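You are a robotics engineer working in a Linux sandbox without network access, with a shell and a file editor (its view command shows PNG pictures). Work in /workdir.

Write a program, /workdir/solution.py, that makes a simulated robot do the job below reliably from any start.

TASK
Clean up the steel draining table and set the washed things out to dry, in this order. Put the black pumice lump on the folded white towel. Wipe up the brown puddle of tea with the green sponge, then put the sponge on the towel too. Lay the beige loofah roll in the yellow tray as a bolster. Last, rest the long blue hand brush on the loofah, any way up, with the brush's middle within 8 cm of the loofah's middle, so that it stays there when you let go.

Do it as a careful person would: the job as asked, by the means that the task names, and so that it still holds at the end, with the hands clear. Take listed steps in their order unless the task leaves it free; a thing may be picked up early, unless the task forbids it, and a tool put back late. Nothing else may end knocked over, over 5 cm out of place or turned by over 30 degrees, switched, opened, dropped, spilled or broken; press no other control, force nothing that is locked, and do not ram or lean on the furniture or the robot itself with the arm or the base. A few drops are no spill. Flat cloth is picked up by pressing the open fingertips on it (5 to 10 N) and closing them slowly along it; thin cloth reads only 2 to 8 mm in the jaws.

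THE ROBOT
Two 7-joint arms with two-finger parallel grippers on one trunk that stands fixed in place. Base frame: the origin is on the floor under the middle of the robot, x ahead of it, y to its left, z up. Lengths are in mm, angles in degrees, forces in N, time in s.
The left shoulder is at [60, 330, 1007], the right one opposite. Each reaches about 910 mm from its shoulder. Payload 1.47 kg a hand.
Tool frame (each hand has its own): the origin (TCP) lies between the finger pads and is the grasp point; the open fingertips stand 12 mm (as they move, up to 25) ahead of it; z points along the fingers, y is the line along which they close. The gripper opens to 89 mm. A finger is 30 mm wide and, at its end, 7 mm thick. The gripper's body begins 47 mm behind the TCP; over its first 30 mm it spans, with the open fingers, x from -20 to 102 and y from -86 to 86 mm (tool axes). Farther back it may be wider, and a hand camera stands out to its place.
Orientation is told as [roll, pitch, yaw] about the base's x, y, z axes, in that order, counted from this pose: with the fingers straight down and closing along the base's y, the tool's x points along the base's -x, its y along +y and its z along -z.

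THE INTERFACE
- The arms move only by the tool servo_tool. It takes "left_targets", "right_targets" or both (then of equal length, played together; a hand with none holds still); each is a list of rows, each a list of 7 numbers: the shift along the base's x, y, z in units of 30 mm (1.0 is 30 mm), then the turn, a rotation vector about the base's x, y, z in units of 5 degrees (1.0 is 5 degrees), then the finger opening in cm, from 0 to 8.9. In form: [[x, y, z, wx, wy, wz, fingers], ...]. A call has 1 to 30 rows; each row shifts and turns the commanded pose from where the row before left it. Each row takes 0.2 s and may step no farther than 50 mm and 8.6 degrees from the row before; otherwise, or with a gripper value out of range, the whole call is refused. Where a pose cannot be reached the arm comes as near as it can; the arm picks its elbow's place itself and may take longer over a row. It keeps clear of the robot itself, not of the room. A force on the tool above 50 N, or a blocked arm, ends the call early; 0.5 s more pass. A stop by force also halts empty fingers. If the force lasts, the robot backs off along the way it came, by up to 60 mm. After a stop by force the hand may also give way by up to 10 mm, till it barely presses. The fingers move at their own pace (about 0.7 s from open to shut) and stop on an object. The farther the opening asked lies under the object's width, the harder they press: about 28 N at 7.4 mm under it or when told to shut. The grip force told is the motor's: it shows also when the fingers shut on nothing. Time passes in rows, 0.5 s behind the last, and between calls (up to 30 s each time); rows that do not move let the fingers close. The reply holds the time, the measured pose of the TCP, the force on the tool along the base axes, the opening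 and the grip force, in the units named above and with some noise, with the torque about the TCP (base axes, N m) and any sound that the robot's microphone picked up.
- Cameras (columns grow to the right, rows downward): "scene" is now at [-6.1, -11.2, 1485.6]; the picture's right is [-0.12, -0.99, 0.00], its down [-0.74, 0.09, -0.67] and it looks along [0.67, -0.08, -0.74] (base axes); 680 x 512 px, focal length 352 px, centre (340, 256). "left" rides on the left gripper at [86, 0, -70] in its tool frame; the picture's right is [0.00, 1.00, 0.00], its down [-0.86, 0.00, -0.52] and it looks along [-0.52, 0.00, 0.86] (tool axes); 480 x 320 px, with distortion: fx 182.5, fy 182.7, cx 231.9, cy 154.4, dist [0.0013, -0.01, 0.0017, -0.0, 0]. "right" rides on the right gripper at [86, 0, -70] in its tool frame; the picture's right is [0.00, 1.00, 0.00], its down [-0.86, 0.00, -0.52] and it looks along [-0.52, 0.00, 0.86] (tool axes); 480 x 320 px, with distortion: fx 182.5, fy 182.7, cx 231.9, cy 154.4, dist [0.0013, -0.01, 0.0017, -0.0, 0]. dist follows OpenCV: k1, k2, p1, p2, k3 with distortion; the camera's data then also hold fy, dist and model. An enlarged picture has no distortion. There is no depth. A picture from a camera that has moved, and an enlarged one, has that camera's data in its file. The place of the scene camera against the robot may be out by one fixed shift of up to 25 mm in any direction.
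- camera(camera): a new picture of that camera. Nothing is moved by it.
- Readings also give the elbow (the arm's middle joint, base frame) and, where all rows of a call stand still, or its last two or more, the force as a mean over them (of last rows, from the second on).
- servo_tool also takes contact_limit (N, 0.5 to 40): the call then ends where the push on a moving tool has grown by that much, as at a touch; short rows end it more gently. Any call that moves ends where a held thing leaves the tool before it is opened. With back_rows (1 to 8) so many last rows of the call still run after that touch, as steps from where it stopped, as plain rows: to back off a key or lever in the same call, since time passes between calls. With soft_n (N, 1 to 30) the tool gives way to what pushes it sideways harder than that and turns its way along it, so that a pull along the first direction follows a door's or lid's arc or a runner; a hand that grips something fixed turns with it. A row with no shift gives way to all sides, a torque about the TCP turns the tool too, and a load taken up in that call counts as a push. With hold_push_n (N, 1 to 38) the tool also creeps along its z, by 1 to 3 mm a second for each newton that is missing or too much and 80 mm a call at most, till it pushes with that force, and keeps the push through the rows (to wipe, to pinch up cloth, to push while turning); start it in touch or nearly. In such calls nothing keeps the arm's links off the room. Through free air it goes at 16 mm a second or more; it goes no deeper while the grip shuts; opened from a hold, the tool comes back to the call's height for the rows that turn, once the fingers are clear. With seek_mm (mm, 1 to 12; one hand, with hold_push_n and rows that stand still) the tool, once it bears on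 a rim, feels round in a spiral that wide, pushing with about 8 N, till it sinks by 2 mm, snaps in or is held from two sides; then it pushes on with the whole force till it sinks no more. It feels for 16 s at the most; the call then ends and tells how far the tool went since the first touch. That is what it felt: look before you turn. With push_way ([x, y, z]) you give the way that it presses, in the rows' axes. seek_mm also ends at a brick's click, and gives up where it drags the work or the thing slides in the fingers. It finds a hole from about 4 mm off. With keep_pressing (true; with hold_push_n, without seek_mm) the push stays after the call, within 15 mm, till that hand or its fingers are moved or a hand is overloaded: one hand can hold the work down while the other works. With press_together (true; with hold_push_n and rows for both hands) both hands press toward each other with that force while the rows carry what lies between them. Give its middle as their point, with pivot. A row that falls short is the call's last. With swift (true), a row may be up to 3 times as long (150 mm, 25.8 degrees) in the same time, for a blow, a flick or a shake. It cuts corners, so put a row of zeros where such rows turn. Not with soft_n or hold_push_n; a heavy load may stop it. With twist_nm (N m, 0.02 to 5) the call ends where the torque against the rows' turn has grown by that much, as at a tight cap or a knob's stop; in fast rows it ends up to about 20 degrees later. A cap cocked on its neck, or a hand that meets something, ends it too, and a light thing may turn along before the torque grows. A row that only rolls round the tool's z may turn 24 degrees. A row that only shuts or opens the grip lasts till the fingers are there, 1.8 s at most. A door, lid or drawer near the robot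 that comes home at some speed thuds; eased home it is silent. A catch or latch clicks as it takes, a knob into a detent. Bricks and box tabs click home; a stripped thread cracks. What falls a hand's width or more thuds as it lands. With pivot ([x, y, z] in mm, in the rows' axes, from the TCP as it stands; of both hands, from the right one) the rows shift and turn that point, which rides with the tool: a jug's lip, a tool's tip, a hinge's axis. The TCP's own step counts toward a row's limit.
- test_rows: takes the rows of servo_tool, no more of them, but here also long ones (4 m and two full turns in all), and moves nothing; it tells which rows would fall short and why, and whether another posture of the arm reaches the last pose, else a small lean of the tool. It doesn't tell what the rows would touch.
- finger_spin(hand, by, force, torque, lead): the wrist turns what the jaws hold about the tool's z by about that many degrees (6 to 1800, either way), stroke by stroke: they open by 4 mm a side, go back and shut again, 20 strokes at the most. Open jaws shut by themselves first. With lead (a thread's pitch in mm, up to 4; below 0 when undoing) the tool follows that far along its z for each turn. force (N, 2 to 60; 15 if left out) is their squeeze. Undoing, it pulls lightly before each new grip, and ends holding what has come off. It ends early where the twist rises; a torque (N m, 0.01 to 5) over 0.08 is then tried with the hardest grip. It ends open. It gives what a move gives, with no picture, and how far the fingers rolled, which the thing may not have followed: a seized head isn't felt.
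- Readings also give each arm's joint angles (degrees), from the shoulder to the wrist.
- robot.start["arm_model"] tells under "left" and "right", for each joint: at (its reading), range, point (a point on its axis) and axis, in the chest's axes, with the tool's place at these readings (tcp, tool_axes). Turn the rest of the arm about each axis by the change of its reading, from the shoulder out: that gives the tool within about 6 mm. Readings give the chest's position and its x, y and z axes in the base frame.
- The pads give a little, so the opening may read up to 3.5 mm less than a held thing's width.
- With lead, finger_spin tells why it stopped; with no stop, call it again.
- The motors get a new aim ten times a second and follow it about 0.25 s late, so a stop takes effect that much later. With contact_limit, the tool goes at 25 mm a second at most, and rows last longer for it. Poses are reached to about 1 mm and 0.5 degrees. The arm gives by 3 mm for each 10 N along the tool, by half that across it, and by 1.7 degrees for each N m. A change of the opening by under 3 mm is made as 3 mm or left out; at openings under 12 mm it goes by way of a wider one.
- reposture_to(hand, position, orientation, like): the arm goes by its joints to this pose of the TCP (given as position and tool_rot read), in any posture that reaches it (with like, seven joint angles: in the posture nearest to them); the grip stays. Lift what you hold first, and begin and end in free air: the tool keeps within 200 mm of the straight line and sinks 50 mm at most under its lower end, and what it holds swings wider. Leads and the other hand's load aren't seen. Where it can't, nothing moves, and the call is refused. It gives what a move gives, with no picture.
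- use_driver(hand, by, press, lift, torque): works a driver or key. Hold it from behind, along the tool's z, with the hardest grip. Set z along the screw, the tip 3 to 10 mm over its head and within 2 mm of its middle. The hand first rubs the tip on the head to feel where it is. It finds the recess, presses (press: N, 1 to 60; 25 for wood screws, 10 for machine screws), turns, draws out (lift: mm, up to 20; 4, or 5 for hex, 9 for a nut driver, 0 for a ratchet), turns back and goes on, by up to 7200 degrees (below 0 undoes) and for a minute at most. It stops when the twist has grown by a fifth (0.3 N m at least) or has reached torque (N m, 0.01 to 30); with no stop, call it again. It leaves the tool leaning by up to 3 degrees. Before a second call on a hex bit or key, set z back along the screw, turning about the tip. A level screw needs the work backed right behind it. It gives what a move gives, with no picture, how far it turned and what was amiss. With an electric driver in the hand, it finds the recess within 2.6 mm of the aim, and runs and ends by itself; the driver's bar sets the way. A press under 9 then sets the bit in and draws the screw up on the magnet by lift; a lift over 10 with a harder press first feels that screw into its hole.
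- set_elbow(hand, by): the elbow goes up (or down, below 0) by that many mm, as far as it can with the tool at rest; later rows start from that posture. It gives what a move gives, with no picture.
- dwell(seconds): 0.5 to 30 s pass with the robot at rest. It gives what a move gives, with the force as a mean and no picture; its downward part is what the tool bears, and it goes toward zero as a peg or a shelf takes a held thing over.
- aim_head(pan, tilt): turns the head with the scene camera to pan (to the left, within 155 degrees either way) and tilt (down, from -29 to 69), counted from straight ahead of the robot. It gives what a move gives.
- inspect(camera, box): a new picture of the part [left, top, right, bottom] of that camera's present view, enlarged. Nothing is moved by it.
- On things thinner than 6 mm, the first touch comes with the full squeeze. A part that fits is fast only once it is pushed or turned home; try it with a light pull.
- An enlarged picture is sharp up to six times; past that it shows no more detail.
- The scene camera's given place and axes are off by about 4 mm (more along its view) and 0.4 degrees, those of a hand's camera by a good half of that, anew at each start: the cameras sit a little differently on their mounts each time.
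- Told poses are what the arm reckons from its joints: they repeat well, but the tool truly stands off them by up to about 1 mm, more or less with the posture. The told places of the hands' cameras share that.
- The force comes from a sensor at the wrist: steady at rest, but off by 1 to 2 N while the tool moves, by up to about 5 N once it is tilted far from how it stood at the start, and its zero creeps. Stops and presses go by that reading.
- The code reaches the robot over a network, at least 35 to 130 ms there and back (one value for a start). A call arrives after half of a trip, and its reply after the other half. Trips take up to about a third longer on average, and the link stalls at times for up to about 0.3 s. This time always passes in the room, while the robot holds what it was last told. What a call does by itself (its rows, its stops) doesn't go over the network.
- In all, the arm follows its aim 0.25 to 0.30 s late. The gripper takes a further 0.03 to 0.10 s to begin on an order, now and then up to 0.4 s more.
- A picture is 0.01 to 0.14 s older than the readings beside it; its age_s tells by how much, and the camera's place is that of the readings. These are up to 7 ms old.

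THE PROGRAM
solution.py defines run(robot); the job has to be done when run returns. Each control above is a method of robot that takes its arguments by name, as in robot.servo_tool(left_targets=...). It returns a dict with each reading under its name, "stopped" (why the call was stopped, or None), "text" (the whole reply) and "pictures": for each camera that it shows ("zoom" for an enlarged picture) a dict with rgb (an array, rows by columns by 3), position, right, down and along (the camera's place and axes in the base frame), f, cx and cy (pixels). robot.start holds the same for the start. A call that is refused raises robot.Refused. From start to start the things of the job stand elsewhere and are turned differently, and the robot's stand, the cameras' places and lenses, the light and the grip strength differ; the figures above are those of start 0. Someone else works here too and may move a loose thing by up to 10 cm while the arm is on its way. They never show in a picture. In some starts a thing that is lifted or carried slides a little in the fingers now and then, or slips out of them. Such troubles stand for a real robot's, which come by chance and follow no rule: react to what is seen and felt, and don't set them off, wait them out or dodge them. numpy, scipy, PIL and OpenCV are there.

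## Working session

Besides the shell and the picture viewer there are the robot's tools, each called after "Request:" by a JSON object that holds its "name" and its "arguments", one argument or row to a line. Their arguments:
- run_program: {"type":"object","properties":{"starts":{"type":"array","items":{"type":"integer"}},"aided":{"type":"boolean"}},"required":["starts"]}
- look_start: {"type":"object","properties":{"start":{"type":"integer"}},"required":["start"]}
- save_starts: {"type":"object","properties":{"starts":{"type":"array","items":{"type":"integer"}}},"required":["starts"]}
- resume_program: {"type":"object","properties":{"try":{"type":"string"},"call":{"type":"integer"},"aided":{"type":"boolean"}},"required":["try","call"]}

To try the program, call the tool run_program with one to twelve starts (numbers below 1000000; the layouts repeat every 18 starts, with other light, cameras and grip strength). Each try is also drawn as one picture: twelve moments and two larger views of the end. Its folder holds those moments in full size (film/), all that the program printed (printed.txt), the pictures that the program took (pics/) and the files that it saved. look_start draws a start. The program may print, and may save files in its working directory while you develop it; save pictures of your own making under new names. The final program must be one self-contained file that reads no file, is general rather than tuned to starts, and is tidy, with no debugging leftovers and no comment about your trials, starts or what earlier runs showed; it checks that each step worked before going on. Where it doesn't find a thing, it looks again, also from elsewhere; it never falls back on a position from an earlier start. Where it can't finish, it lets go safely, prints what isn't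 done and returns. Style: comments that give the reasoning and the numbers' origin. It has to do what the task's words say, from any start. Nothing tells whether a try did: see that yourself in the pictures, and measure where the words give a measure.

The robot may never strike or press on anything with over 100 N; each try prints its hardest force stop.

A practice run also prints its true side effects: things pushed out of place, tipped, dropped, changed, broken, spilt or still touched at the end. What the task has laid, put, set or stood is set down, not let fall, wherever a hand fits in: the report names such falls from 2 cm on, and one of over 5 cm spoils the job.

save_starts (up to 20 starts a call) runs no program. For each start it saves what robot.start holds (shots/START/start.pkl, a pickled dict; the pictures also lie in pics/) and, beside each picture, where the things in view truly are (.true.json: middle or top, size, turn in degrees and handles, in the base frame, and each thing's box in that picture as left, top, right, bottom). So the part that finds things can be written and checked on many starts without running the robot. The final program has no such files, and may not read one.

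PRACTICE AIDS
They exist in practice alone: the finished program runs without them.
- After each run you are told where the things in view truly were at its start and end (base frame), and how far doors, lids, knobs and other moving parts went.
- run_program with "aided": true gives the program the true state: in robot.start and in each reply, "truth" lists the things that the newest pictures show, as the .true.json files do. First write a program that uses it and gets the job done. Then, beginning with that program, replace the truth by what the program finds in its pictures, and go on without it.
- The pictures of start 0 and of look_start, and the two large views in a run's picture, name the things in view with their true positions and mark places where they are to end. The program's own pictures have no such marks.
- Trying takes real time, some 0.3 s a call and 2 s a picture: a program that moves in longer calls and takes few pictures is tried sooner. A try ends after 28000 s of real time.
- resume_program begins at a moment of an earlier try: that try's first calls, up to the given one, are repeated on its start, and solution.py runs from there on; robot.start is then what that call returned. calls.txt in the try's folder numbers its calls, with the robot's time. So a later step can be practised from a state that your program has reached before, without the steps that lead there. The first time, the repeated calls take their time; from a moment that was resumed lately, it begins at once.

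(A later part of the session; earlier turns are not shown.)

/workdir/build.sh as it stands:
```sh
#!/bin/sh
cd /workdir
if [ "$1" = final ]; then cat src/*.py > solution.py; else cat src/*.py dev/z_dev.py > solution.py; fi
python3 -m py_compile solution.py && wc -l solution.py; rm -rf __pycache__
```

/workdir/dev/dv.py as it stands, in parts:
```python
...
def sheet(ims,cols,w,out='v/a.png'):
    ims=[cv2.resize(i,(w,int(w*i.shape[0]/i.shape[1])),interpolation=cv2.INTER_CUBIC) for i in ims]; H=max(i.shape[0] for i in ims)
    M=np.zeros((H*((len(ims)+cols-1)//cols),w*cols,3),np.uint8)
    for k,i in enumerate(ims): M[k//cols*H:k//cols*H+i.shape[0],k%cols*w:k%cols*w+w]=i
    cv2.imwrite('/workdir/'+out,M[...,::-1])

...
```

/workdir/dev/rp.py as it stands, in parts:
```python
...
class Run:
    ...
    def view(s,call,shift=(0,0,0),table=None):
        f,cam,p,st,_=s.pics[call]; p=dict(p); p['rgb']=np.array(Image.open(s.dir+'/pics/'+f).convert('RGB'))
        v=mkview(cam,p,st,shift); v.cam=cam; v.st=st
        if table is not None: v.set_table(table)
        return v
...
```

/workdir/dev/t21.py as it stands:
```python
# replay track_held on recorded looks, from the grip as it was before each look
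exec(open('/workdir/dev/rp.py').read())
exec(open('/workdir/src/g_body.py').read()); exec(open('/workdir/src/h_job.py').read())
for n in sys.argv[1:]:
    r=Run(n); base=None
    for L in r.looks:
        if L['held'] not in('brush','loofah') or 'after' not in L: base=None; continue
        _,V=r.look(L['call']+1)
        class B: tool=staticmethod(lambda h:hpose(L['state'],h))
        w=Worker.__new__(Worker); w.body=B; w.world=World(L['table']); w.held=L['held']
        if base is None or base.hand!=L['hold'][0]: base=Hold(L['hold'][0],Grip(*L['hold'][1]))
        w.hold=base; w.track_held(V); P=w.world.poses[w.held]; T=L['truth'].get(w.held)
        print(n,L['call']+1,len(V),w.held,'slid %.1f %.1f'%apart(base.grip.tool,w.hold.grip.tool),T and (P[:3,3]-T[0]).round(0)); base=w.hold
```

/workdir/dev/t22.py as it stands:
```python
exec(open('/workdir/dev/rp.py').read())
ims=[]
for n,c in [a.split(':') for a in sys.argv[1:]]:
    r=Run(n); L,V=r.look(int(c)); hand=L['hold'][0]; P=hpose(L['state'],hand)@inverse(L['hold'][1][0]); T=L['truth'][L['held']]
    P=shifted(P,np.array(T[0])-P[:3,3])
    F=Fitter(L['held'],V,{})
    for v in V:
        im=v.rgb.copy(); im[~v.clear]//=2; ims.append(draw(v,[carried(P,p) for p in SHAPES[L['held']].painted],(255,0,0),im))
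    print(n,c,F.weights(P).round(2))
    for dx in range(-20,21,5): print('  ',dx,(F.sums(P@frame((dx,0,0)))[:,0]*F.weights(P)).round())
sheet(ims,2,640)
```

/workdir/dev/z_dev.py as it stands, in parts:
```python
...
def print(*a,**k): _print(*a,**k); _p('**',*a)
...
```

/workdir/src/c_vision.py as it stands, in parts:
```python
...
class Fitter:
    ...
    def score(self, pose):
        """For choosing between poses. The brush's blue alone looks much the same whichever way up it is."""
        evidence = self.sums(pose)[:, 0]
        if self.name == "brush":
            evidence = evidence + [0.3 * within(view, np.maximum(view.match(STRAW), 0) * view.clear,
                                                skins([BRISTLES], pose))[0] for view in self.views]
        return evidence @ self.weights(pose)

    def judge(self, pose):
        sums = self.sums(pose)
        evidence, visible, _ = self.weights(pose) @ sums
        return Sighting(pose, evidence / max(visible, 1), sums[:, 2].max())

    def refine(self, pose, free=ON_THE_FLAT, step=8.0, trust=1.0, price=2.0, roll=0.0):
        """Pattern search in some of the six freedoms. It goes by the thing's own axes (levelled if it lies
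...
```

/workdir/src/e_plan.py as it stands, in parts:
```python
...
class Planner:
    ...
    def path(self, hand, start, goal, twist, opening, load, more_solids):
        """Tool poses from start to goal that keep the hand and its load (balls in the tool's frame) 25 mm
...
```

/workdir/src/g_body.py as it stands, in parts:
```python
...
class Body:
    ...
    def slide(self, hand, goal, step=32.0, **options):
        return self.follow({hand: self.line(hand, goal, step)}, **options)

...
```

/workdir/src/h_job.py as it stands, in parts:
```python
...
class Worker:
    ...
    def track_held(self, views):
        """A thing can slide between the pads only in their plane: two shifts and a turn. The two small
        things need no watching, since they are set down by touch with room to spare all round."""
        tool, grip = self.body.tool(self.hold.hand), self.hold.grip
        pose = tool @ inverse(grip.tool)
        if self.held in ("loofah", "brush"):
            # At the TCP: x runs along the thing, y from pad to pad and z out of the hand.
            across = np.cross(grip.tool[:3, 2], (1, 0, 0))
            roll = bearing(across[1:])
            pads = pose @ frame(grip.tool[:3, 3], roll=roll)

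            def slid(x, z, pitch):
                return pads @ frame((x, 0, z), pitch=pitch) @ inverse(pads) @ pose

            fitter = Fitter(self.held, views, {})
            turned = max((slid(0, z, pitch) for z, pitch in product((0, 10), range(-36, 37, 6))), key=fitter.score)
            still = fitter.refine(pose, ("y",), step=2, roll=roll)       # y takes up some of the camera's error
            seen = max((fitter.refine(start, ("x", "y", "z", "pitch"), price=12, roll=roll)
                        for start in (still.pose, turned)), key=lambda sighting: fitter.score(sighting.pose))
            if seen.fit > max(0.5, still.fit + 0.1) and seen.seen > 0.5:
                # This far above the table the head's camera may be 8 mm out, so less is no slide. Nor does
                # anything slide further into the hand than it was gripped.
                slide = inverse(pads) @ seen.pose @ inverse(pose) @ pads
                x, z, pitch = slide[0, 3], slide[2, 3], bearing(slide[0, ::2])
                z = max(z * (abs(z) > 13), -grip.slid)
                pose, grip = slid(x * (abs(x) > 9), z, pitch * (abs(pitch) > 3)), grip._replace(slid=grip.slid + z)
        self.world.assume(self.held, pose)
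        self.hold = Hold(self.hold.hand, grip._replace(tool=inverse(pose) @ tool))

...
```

View /workdir/v/a.png

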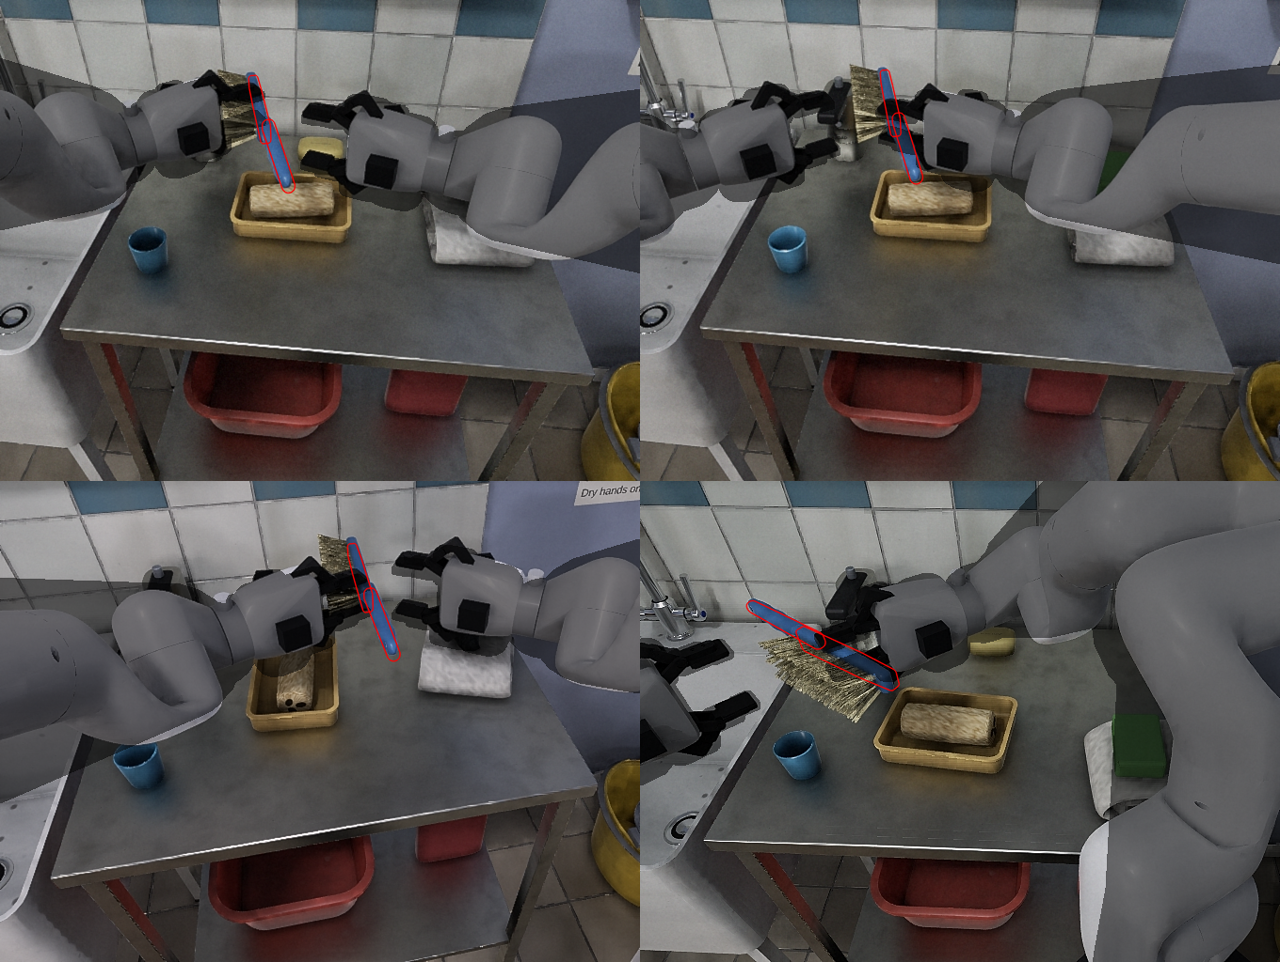

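```bash
cd /workdir && python3 - <<'E'
import sys; sys.path.insert(0,'/workdir/dev'); from ed import sub
sub('src/h_job.py',
('''            still = fitter.refine(pose, ("y",), step=2, roll=roll)       # y takes up some of the camera's error
            seen = max((fitter.refine(start, ("x", "y", "z", "pitch"), price=12, roll=roll)
                        for start in (still.pose, turned)), key=lambda sighting: fitter.score(sighting.pose))
            if seen.fit > max(0.5, still.fit + 0.1) and seen.seen > 0.5:
                # This far above the table the head's camera may be 8 mm out, so less is no slide. Nor does
                # anything slide further into the hand than it was gripped.
''','''            seen = max((fitter.refine(start, ("x", "z", "pitch"), price=12, roll=roll) for start in (pose, turned)),
                       key=lambda sighting: fitter.score(sighting.pose))
            if seen.fit > max(0.5, fitter.judge(pose).fit + 0.1) and seen.seen > 0.5:
                # This far above the table the head's camera may be 8 mm out, and twice that along a thing
                # that points away from it: less is no slide. Nor does a thing slide up into the hand.
'''),
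('''                z = max(z * (abs(z) > 13), -grip.slid)
                pose, grip = slid(x * (abs(x) > 9), z, pitch * (abs(pitch) > 3)), grip._replace(slid=grip.slid + z)
''','''                x, z = x * (abs(x) > (12 if len(views) > 1 else 22)), max(z * (abs(z) > 13), -grip.slid)
                pose, grip = slid(x, z, pitch * (abs(pitch) > 3)), grip._replace(slid=grip.slid + z)
'''))
E
python3 dev/t21.py 040_start2 040_start14 039_start2 039_start14 040_start10 | grep -v 'slid 0.0 0.0'; ./build.sh
```

```text
040_start14 112 2 brush slid 12.5 5.7 [-0. -2.  3.]
039_start14 116 2 brush slid 12.5 0.0 [-0. -1. -2.]
1851 solution.py
```

Request:
{"name": "run_program", "arguments": {
  "starts": [64,36,41,49],
  "aided": true
}}

```text
start 64: the program ran to its end; ended at 306 s after 136 calls; force stops 0; side effects: none; picture: runs/041_start64/film.png
truly, at the start (base frame, mm): pumice lump middle [569.0, -54.0, 874.0], turned 132.0 degrees; folded hand towel middle [243.0, -549.0, 887.0], turned -130.0 degrees; sponge middle [340.0, -368.0, 876.0]; loofah middle [713.0, -245.0, 891.0], turned 11.0 degrees; pocket finds tray inside top [538.0, -354.0, 864.0], turned -141.0 degrees; hand brush middle [497.0, -713.0, 899.0], turned 90.0 degrees; pocket finds tray middle [538.0, -354.0, 880.0], turned -141.0 degrees; laundry soap middle [689.0, -562.0, 878.0], turned -135.0 degrees; dosing cup middle [640.0, -145.0, 888.0], turned 135.0 degrees; colour wash bottle middle [634.0, -657.0, 1459.0], turned -133.0 degrees
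truly, at the end (base frame, mm): pumice lump middle [218.0, -588.0, 929.0], turned -64.0 degrees; folded hand towel middle [243.0, -549.0, 887.0], turned -130.0 degrees; sponge middle [279.0, -512.0, 931.0]; loofah middle [537.0, -354.0, 895.0], turned 37.0 degrees; pocket finds tray inside top [538.0, -354.0, 864.0], turned -141.0 degrees; hand brush middle [513.0, -371.0, 954.0], turned 37.0 degrees
truly, parts that move: sensor soap dispenser power button slides from 0 (shut) to 3 (open) mm: -0 at the start, -0 to -0 on the way, -0 at the end; sensor soap dispenser pump rod slides from 0 (shut) to 13 (open) mm: -0 at the start, -0 to -0 on the way, -0 at the end; cold tap turns from 0 (shut) to 85 (open) degrees: -0 at the start, -0 to -0 on the way, -0 at the end
All done.
cpu 59 s, sim 306 s, 136 calls

start 36: the program ran to its end; ended at 301 s after 151 calls; force stops 0; side effects: none; picture: runs/041_start36/film.png
truly, at the start (base frame, mm): pumice lump middle [646.0, 326.0, 874.0], turned 147.0 degrees; folded hand towel middle [666.0, -302.0, 887.0], turned -88.0 degrees; sponge middle [500.0, -120.0, 876.0]; loofah middle [719.0, 180.0, 891.0], turned 180.0 degrees; pocket finds tray inside top [735.0, 31.0, 864.0], turned -20.0 degrees; hand brush middle [830.0, -120.0, 899.0], turned 180.0 degrees; dosing cup middle [565.0, 250.0, 888.0], turned 180.0 degrees
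truly, at the end (base frame, mm): pumice lump middle [667.0, -344.0, 929.0], turned 176.0 degrees; folded hand towel middle [666.0, -302.0, 887.0], turned -88.0 degrees; sponge middle [666.0, -248.0, 931.0]; loofah middle [727.0, 32.0, 895.0], turned 160.0 degrees; hand brush middle [755.0, 21.0, 954.0], turned 157.0 degrees; dosing cup middle [565.0, 250.0, 888.0], turned 180.0 degrees
truly, parts that move: sensor soap dispenser pump rod slides from 0 (shut) to 13 (open) mm: -0 at the start, -0 to -0 on the way, -0 at the end; cold tap turns from 0 (shut) to 85 (open) degrees: -0 at the start, -0 to -0 on the way, -0 at the end; tap spout turns from 0 (shut) to 60 (open) degrees: 0 at the start, 0 to 0 on the way, 0 at the end; sensor soap dispenser power button slides from 0 (shut) to 3 (open) mm: -0 at the start, -0 to -0 on the way, -0 at the end
All done.
cpu 46 s, sim 301 s, 151 calls

start 41: the program ran to its end; ended at 305 s after 152 calls; force stops 0; side effects: none; picture: runs/041_start41/film.png
truly, at the start (base frame, mm): pumice lump middle [560.0, 232.0, 874.0], turned -18.0 degrees; folded hand towel middle [611.0, -250.0, 887.0], turned 180.0 degrees; sponge middle [500.0, -70.0, 876.0]; loofah middle [711.0, 230.0, 891.0], turned 180.0 degrees; pocket finds tray inside top [736.0, 67.0, 864.0], turned 1.0 degrees; hand brush middle [831.0, -101.0, 899.0], turned -172.0 degrees; dosing cup middle [557.0, 300.0, 888.0], turned 180.0 degrees
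truly, at the end (base frame, mm): pumice lump middle [563.0, -252.0, 929.0], turned 11.0 degrees; folded hand towel middle [611.0, -250.0, 887.0], turned 180.0 degrees; sponge middle [655.0, -257.0, 931.0]; loofah middle [735.0, 68.0, 895.0], turned 179.0 degrees; hand brush middle [766.0, 69.0, 954.0], turned 180.0 degrees; dosing cup middle [557.0, 300.0, 888.0], turned 180.0 degrees
truly, parts that move: sensor soap dispenser pump rod slides from 0 (shut) to 13 (open) mm: -0 at the start, -0 to -0 on the way, -0 at the end; sensor soap dispenser power button slides from 0 (shut) to 3 (open) mm: -0 at the start, -0 to -0 on the way, -0 at the end
All done.
cpu 44 s, sim 305 s, 152 calls

start 49: the program ran to its end; ended at 298 s after 147 calls; force stops 0; side effects: none; picture: runs/041_start49/film.png
truly, at the start (base frame, mm): pumice lump middle [444.0, 289.0, 874.0], turned -61.0 degrees; folded hand towel middle [570.0, -250.0, 887.0], turned 180.0 degrees; sponge middle [500.0, -70.0, 876.0]; loofah middle [664.0, 321.0, 891.0], turned 77.0 degrees; pocket finds tray inside top [660.0, 80.0, 864.0], turned -90.0 degrees; hand brush middle [781.0, -70.0, 899.0], turned 180.0 degrees; dosing cup middle [516.0, 300.0, 888.0], turned 180.0 degrees; pocket finds tray middle [660.0, 80.0, 880.0], turned -90.0 degrees
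truly, at the end (base frame, mm): pumice lump middle [617.0, -258.0, 929.0], turned 177.0 degrees; folded hand towel middle [570.0, -250.0, 887.0], turned 180.0 degrees; sponge middle [521.0, -253.0, 931.0]; loofah middle [662.0, 80.0, 895.0], turned 90.0 degrees; pocket finds tray inside top [660.0, 80.0, 864.0], turned -90.0 degrees; hand brush middle [664.0, 54.0, 954.0], turned 92.0 degrees; dosing cup middle [516.0, 300.0, 888.0], turned 180.0 degrees
truly, parts that move: sensor soap dispenser pump rod slides from 0 (shut) to 13 (open) mm: -0 at the start, -0 to -0 on the way, -0 at the end; sensor soap dispenser power button slides from 0 (shut) to 3 (open) mm: -0 at the start, -0 to -0 on the way, -0 at the end; cold tap turns from 0 (shut) to 85 (open) degrees: -0 at the start, -0 to -0 on the way, -0 at the end; tap spout turns from 0 (shut) to 60 (open) degrees: 0 at the start, 0 to 0 on the way, 0 at the end
solution.py:1822: RuntimeWarning: invalid value encountered in arccos
  T=P@h.grip.tool; return '%s[x%.0f w%.0f lean%.0f st%.0f tw%.0f b%.0f]'%(h.hand[0].upper(),h.grip.tool[0,3],h.grip.width,np.degrees(np.arccos(-T[2,2])),*reach_of(h.hand,T))
All done.
cpu 46 s, sim 298 s, 147 calls
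```

```bash
cd /workdir; ls runs | tail -5; grep -E 'route|gauge|slid|STOP|PRESS|UNFOLD|\*\*|touch|tea' runs/041_start64/trace.txt | cut -c1-200; for s in 36 41 49; do echo == $s; grep -E 'gauge|slid|STOP|PRESS|UNFOLD|\*\*|tea' runs/041_start$s/trace.txt | cut -c1-200; done
```

```text
040_start2
041_start36
041_start41
041_start49
041_start64
[ 11  26.1]   tea [(941, -199, 44), (34, 48, -37), (52, 72, 152), (6, -66, 351)]
[ 11  26.1] route pumice 1.4 R[x0 w46 lean15 st543 tw72 b106] towel R[x0 w46 lean15 st349 tw-6 b130] (217,-586,928)
[ 20  47.5] route pumice 0.2 R[x0 w46 lean15 st523 tw86 b103] towel R[x0 w46 lean15 st349 tw-6 b130] (217,-586,928)
[ 27  63.8]   touch gap 1.6
[ 33  73.0] route sponge 2.8 R[x2 w66 lean15 st301 tw30 b123] towel R[x2 w66 lean15 st340 tw-5 b132] (279,-513,930)
[ 46 100.0]   touch gap 8.1
[ 51 108.8]   tea [(99, -165, -28)]
[ 51 108.8] route sponge 0.4 R[x2 w66 lean15 st346 tw-27 b145] towel R[x2 w66 lean15 st340 tw-5 b132] (279,-513,930)
[ 57 118.6]   touch gap 8.9
[ 61 124.2] route loofah 0.3 R[x-2 w61 lean12 st542 tw7 b90] tray R[x-2 w61 lean12 st386 tw45 b99] (537,-353,894)
[ 69 142.1] route loofah 0.1 R[x-2 w61 lean12 st544 tw5 b90] tray R[x-2 w61 lean12 st385 tw43 b99] (538,-354,894)
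[ 75 152.6]   touch gap -0.4
[ 79 157.3] route brush 11.1 R[x71 w36 lean12 st458 tw-56 b100] meet(408,-362,1025)-136 R[x71 w36 lean32 st435 tw50 b143] L[x25 w63 lean60 st536 tw-55 b51]
[ 87 190.2] route brush 10.4 R[x71 w36 lean12 st458 tw-56 b100] meet(408,-362,1025)-136 R[x71 w36 lean32 st435 tw50 b143] L[x25 w63 lean60 st536 tw-55 b51]
[101 237.2] route brush 3.6 L[x25 w63 lean60 st536 tw-55 b51] meet(465,-306,1025)-1 L[x25 w63 lean60 st554 tw38 b63] R[x68 w36 lean30 st470 tw-4 b118]
[108 254.2]   slid 0.0 mm 3.6 deg
[116 271.7] route brush 0.0 R[x68 w36 lean30 st471 tw-7 b118] loofah R[x68 w36 lean5 st488 tw37 b114] (512,-371,954)
[123 281.1]   slid 0.0 mm 5.7 deg
[123 281.1]   gauge along 2.0 lateral -0.1 yaw 1.1
[126 284.5]   slid 0.0 mm 3.4 deg
[129 292.0]   touch gap 7.0
[136 306.0] ** All done.
[136 306.0] ** cpu 59 s, sim 306 s, 136 calls
== 36
[  9  21.5]   tea [(1055, -197, 47)]
[ 69 144.7]   tea [(296, -97, 41)]
[135 271.6]   slid 0.0 mm 12.0 deg
[138 275.4]   slid 0.0 mm 9.7 deg
[138 275.4]   gauge along -0.3 lateral -0.9 yaw -2.8
[151 300.6] ** All done.
[151 300.6] ** cpu 46 s, sim 301 s, 151 calls
== 41
[  9  21.4]   tea [(1084, -201, 46), (809, 252, 21)]
[ 70 149.2]   tea [(180, -90, 83)]
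[134 272.9]   slid 0.0 mm 4.5 deg
[137 276.9]   gauge along -1.2 lateral 1.2 yaw 0.6
[152 305.1] ** All done.
[152 305.1] ** cpu 44 s, sim 305 s, 152 calls
== 49
[ 10  22.6]   tea [(1013, -202, 49), (37, 96, 159), (185, 107, 13)]
[ 70 144.5]   tea [(57, -139, 141), (58, -134, -31)]
[134 272.7]   gauge along -1.2 lateral -1.5 yaw 1.8
[147 298.1] ** All done.
[147 298.1] ** cpu 46 s, sim 298 s, 147 calls
```

View /workdir/runs/041_start64/film.png

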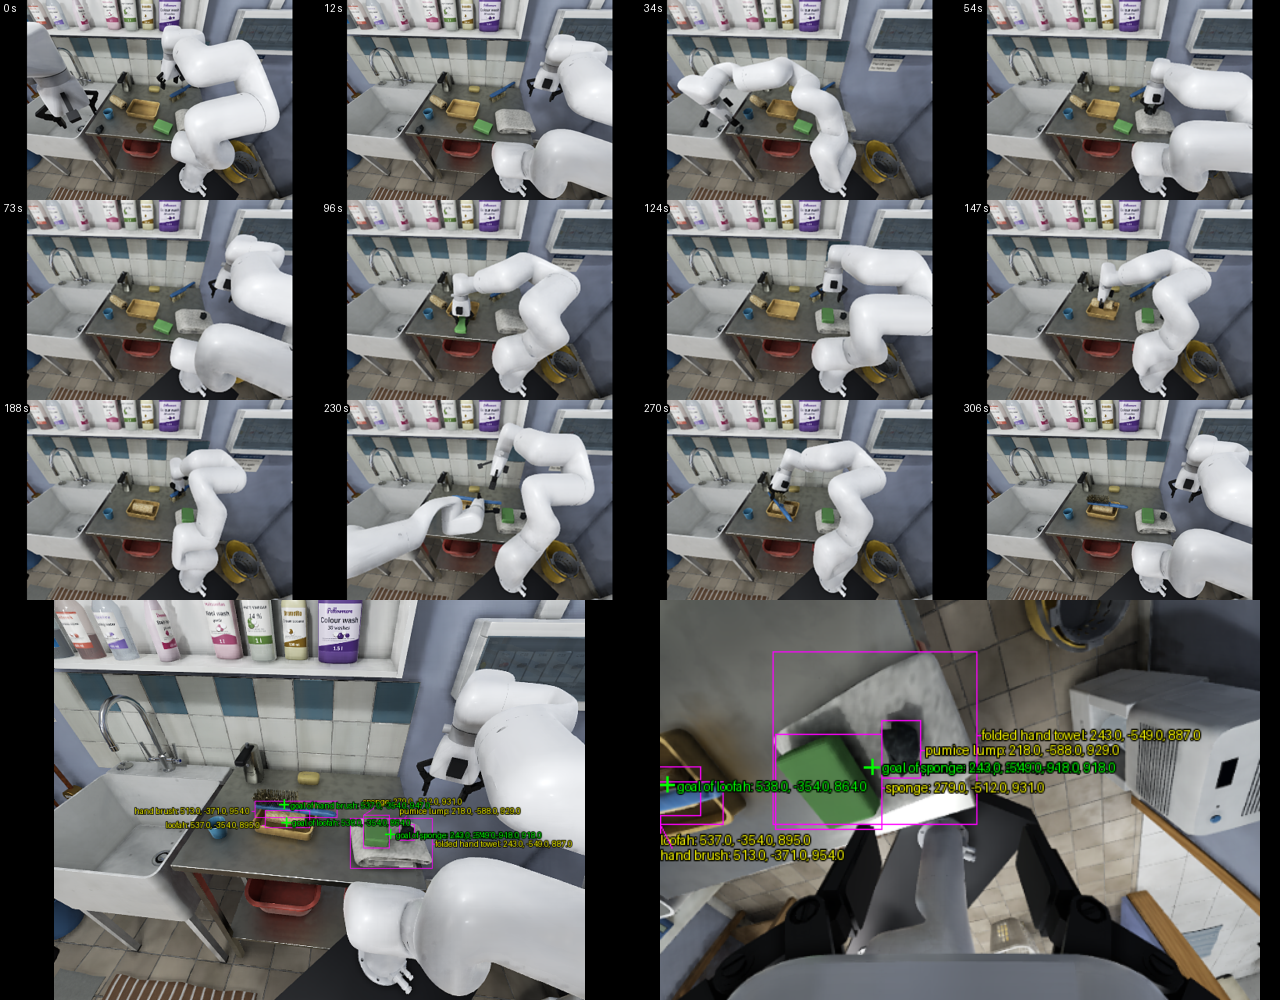

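```bash
cd /workdir && cat > dev/wet.py <<'E'
# the enlarged pictures taken after each wipe, beside the survey's picture of the same place
exec(open('/workdir/dev/rp.py').read())
import re
ims=[]
for n in sys.argv[1:]:
    r=Run(n); calls=[int(l[1:4]) for l in open(r.dir+'/trace.txt') if ' tea ' in l]
    for c in calls[1:]:
        if c in r.pics: ims.append(r.view(c).rgb)
sheet(ims,4,320)
E
python3 dev/wet.py 041_start64 041_start36 041_start41 041_start49; cp v/a.png v/b.png; grep -A8 'route brush 0\|route brush [0-3]' runs/041_start36/trace.txt | tail -14 | cut -c1-200; python3 dev/t22.py 041_start36:135 041_start36:138 >/dev/null; python3 - <<'E'
exec(open('/workdir/dev/rp.py').read())
for n in ('041_start36','041_start64','041_start41'):
  r=Run(n)
  for L in r.looks:
    if L['held']=='brush' and 'after' in L:
        P=L['after']['brush']; print(n,L['call']+1,'believed pitch %.1f'%np.degrees(np.arcsin(P[2,0])),'tilt %.1f'%np.degrees(np.arccos(P[2,2])),'true',L['truth']['brush'])
E
```

```text
[130 263.4] route brush 0.4 L[x30 w36 lean90 st390 tw15 b59] loofah L[x30 w36 lean27 st569 tw5 b78] (757,22,954)
[135 271.6]   slid 0.0 mm 12.0 deg
[135 271.6]   see 2 spo cup? bru#(1,0,-6|1) tra soa dis?(-8,0,0|5) tow? loo pum(4,-6,-1|0)
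[138 275.4]   slid 0.0 mm 9.7 deg
[138 275.4]   see 2 spo cup bru#(1,-0,-0|0) tra soa dis?(-8,0,0|5) tow? loo pum(4,-6,-1|0)
[138 275.4]   gauge along -0.3 lateral -0.9 yaw -2.8
[141 278.9]   see 2 spo cup bru#(2,-0,-1|0) tra soa? dis?(-8,0,0|5) tow? loo pum(4,-6,-1|0)
[144 286.5]   touch gap 0.5
[145 290.1]   fingers left 76 -> 75.9, 0.1 N (729,33,957)
041_start36 121 believed pitch 0.2 tilt 89.9 true ([678.0, 171.0, 1104.0], -165.0, 90)
041_start36 134 believed pitch 6.9 tilt 173.1 true ([718.0, -81.0, 1033.0], 160.0, 175)
041_start36 137 believed pitch -2.9 tilt 177.1 true ([793.0, 126.0, 1034.0], 160.0, 175)
041_start36 140 believed pitch -2.2 tilt 177.8 true ([755.0, 23.0, 1013.0], 160.0, 176)
041_start64 93 believed pitch -0.3 tilt 29.9 true ([404.0, -364.0, 1024.0], -135.0, 30)
041_start64 108 believed pitch -1.9 tilt 149.8 true ([469.0, -304.0, 1024.0], -2.0, 150)
041_start64 119 believed pitch -5.2 tilt 174.8 true ([582.0, -456.0, 1032.0], 38.0, 175)
041_start64 122 believed pitch 0.7 tilt 179.3 true ([447.0, -282.0, 1023.0], 37.0, 180)
041_start64 125 believed pitch 4.3 tilt 175.7 true ([514.0, -371.0, 996.0], 37.0, 177)
041_start41 119 believed pitch 0.2 tilt 90.1 true ([682.0, -98.0, 1107.0], 179.0, 90)
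041_start41 133 believed pitch -0.2 tilt 179.8 true ([756.0, -38.0, 1032.0], 179.0, 175)
041_start41 136 believed pitch -0.7 tilt 179.3 true ([765.0, 179.0, 1032.0], 179.0, 175)
041_start41 139 believed pitch -0.3 tilt 179.6 true ([764.0, 68.0, 1012.0], 179.0, 175)
```

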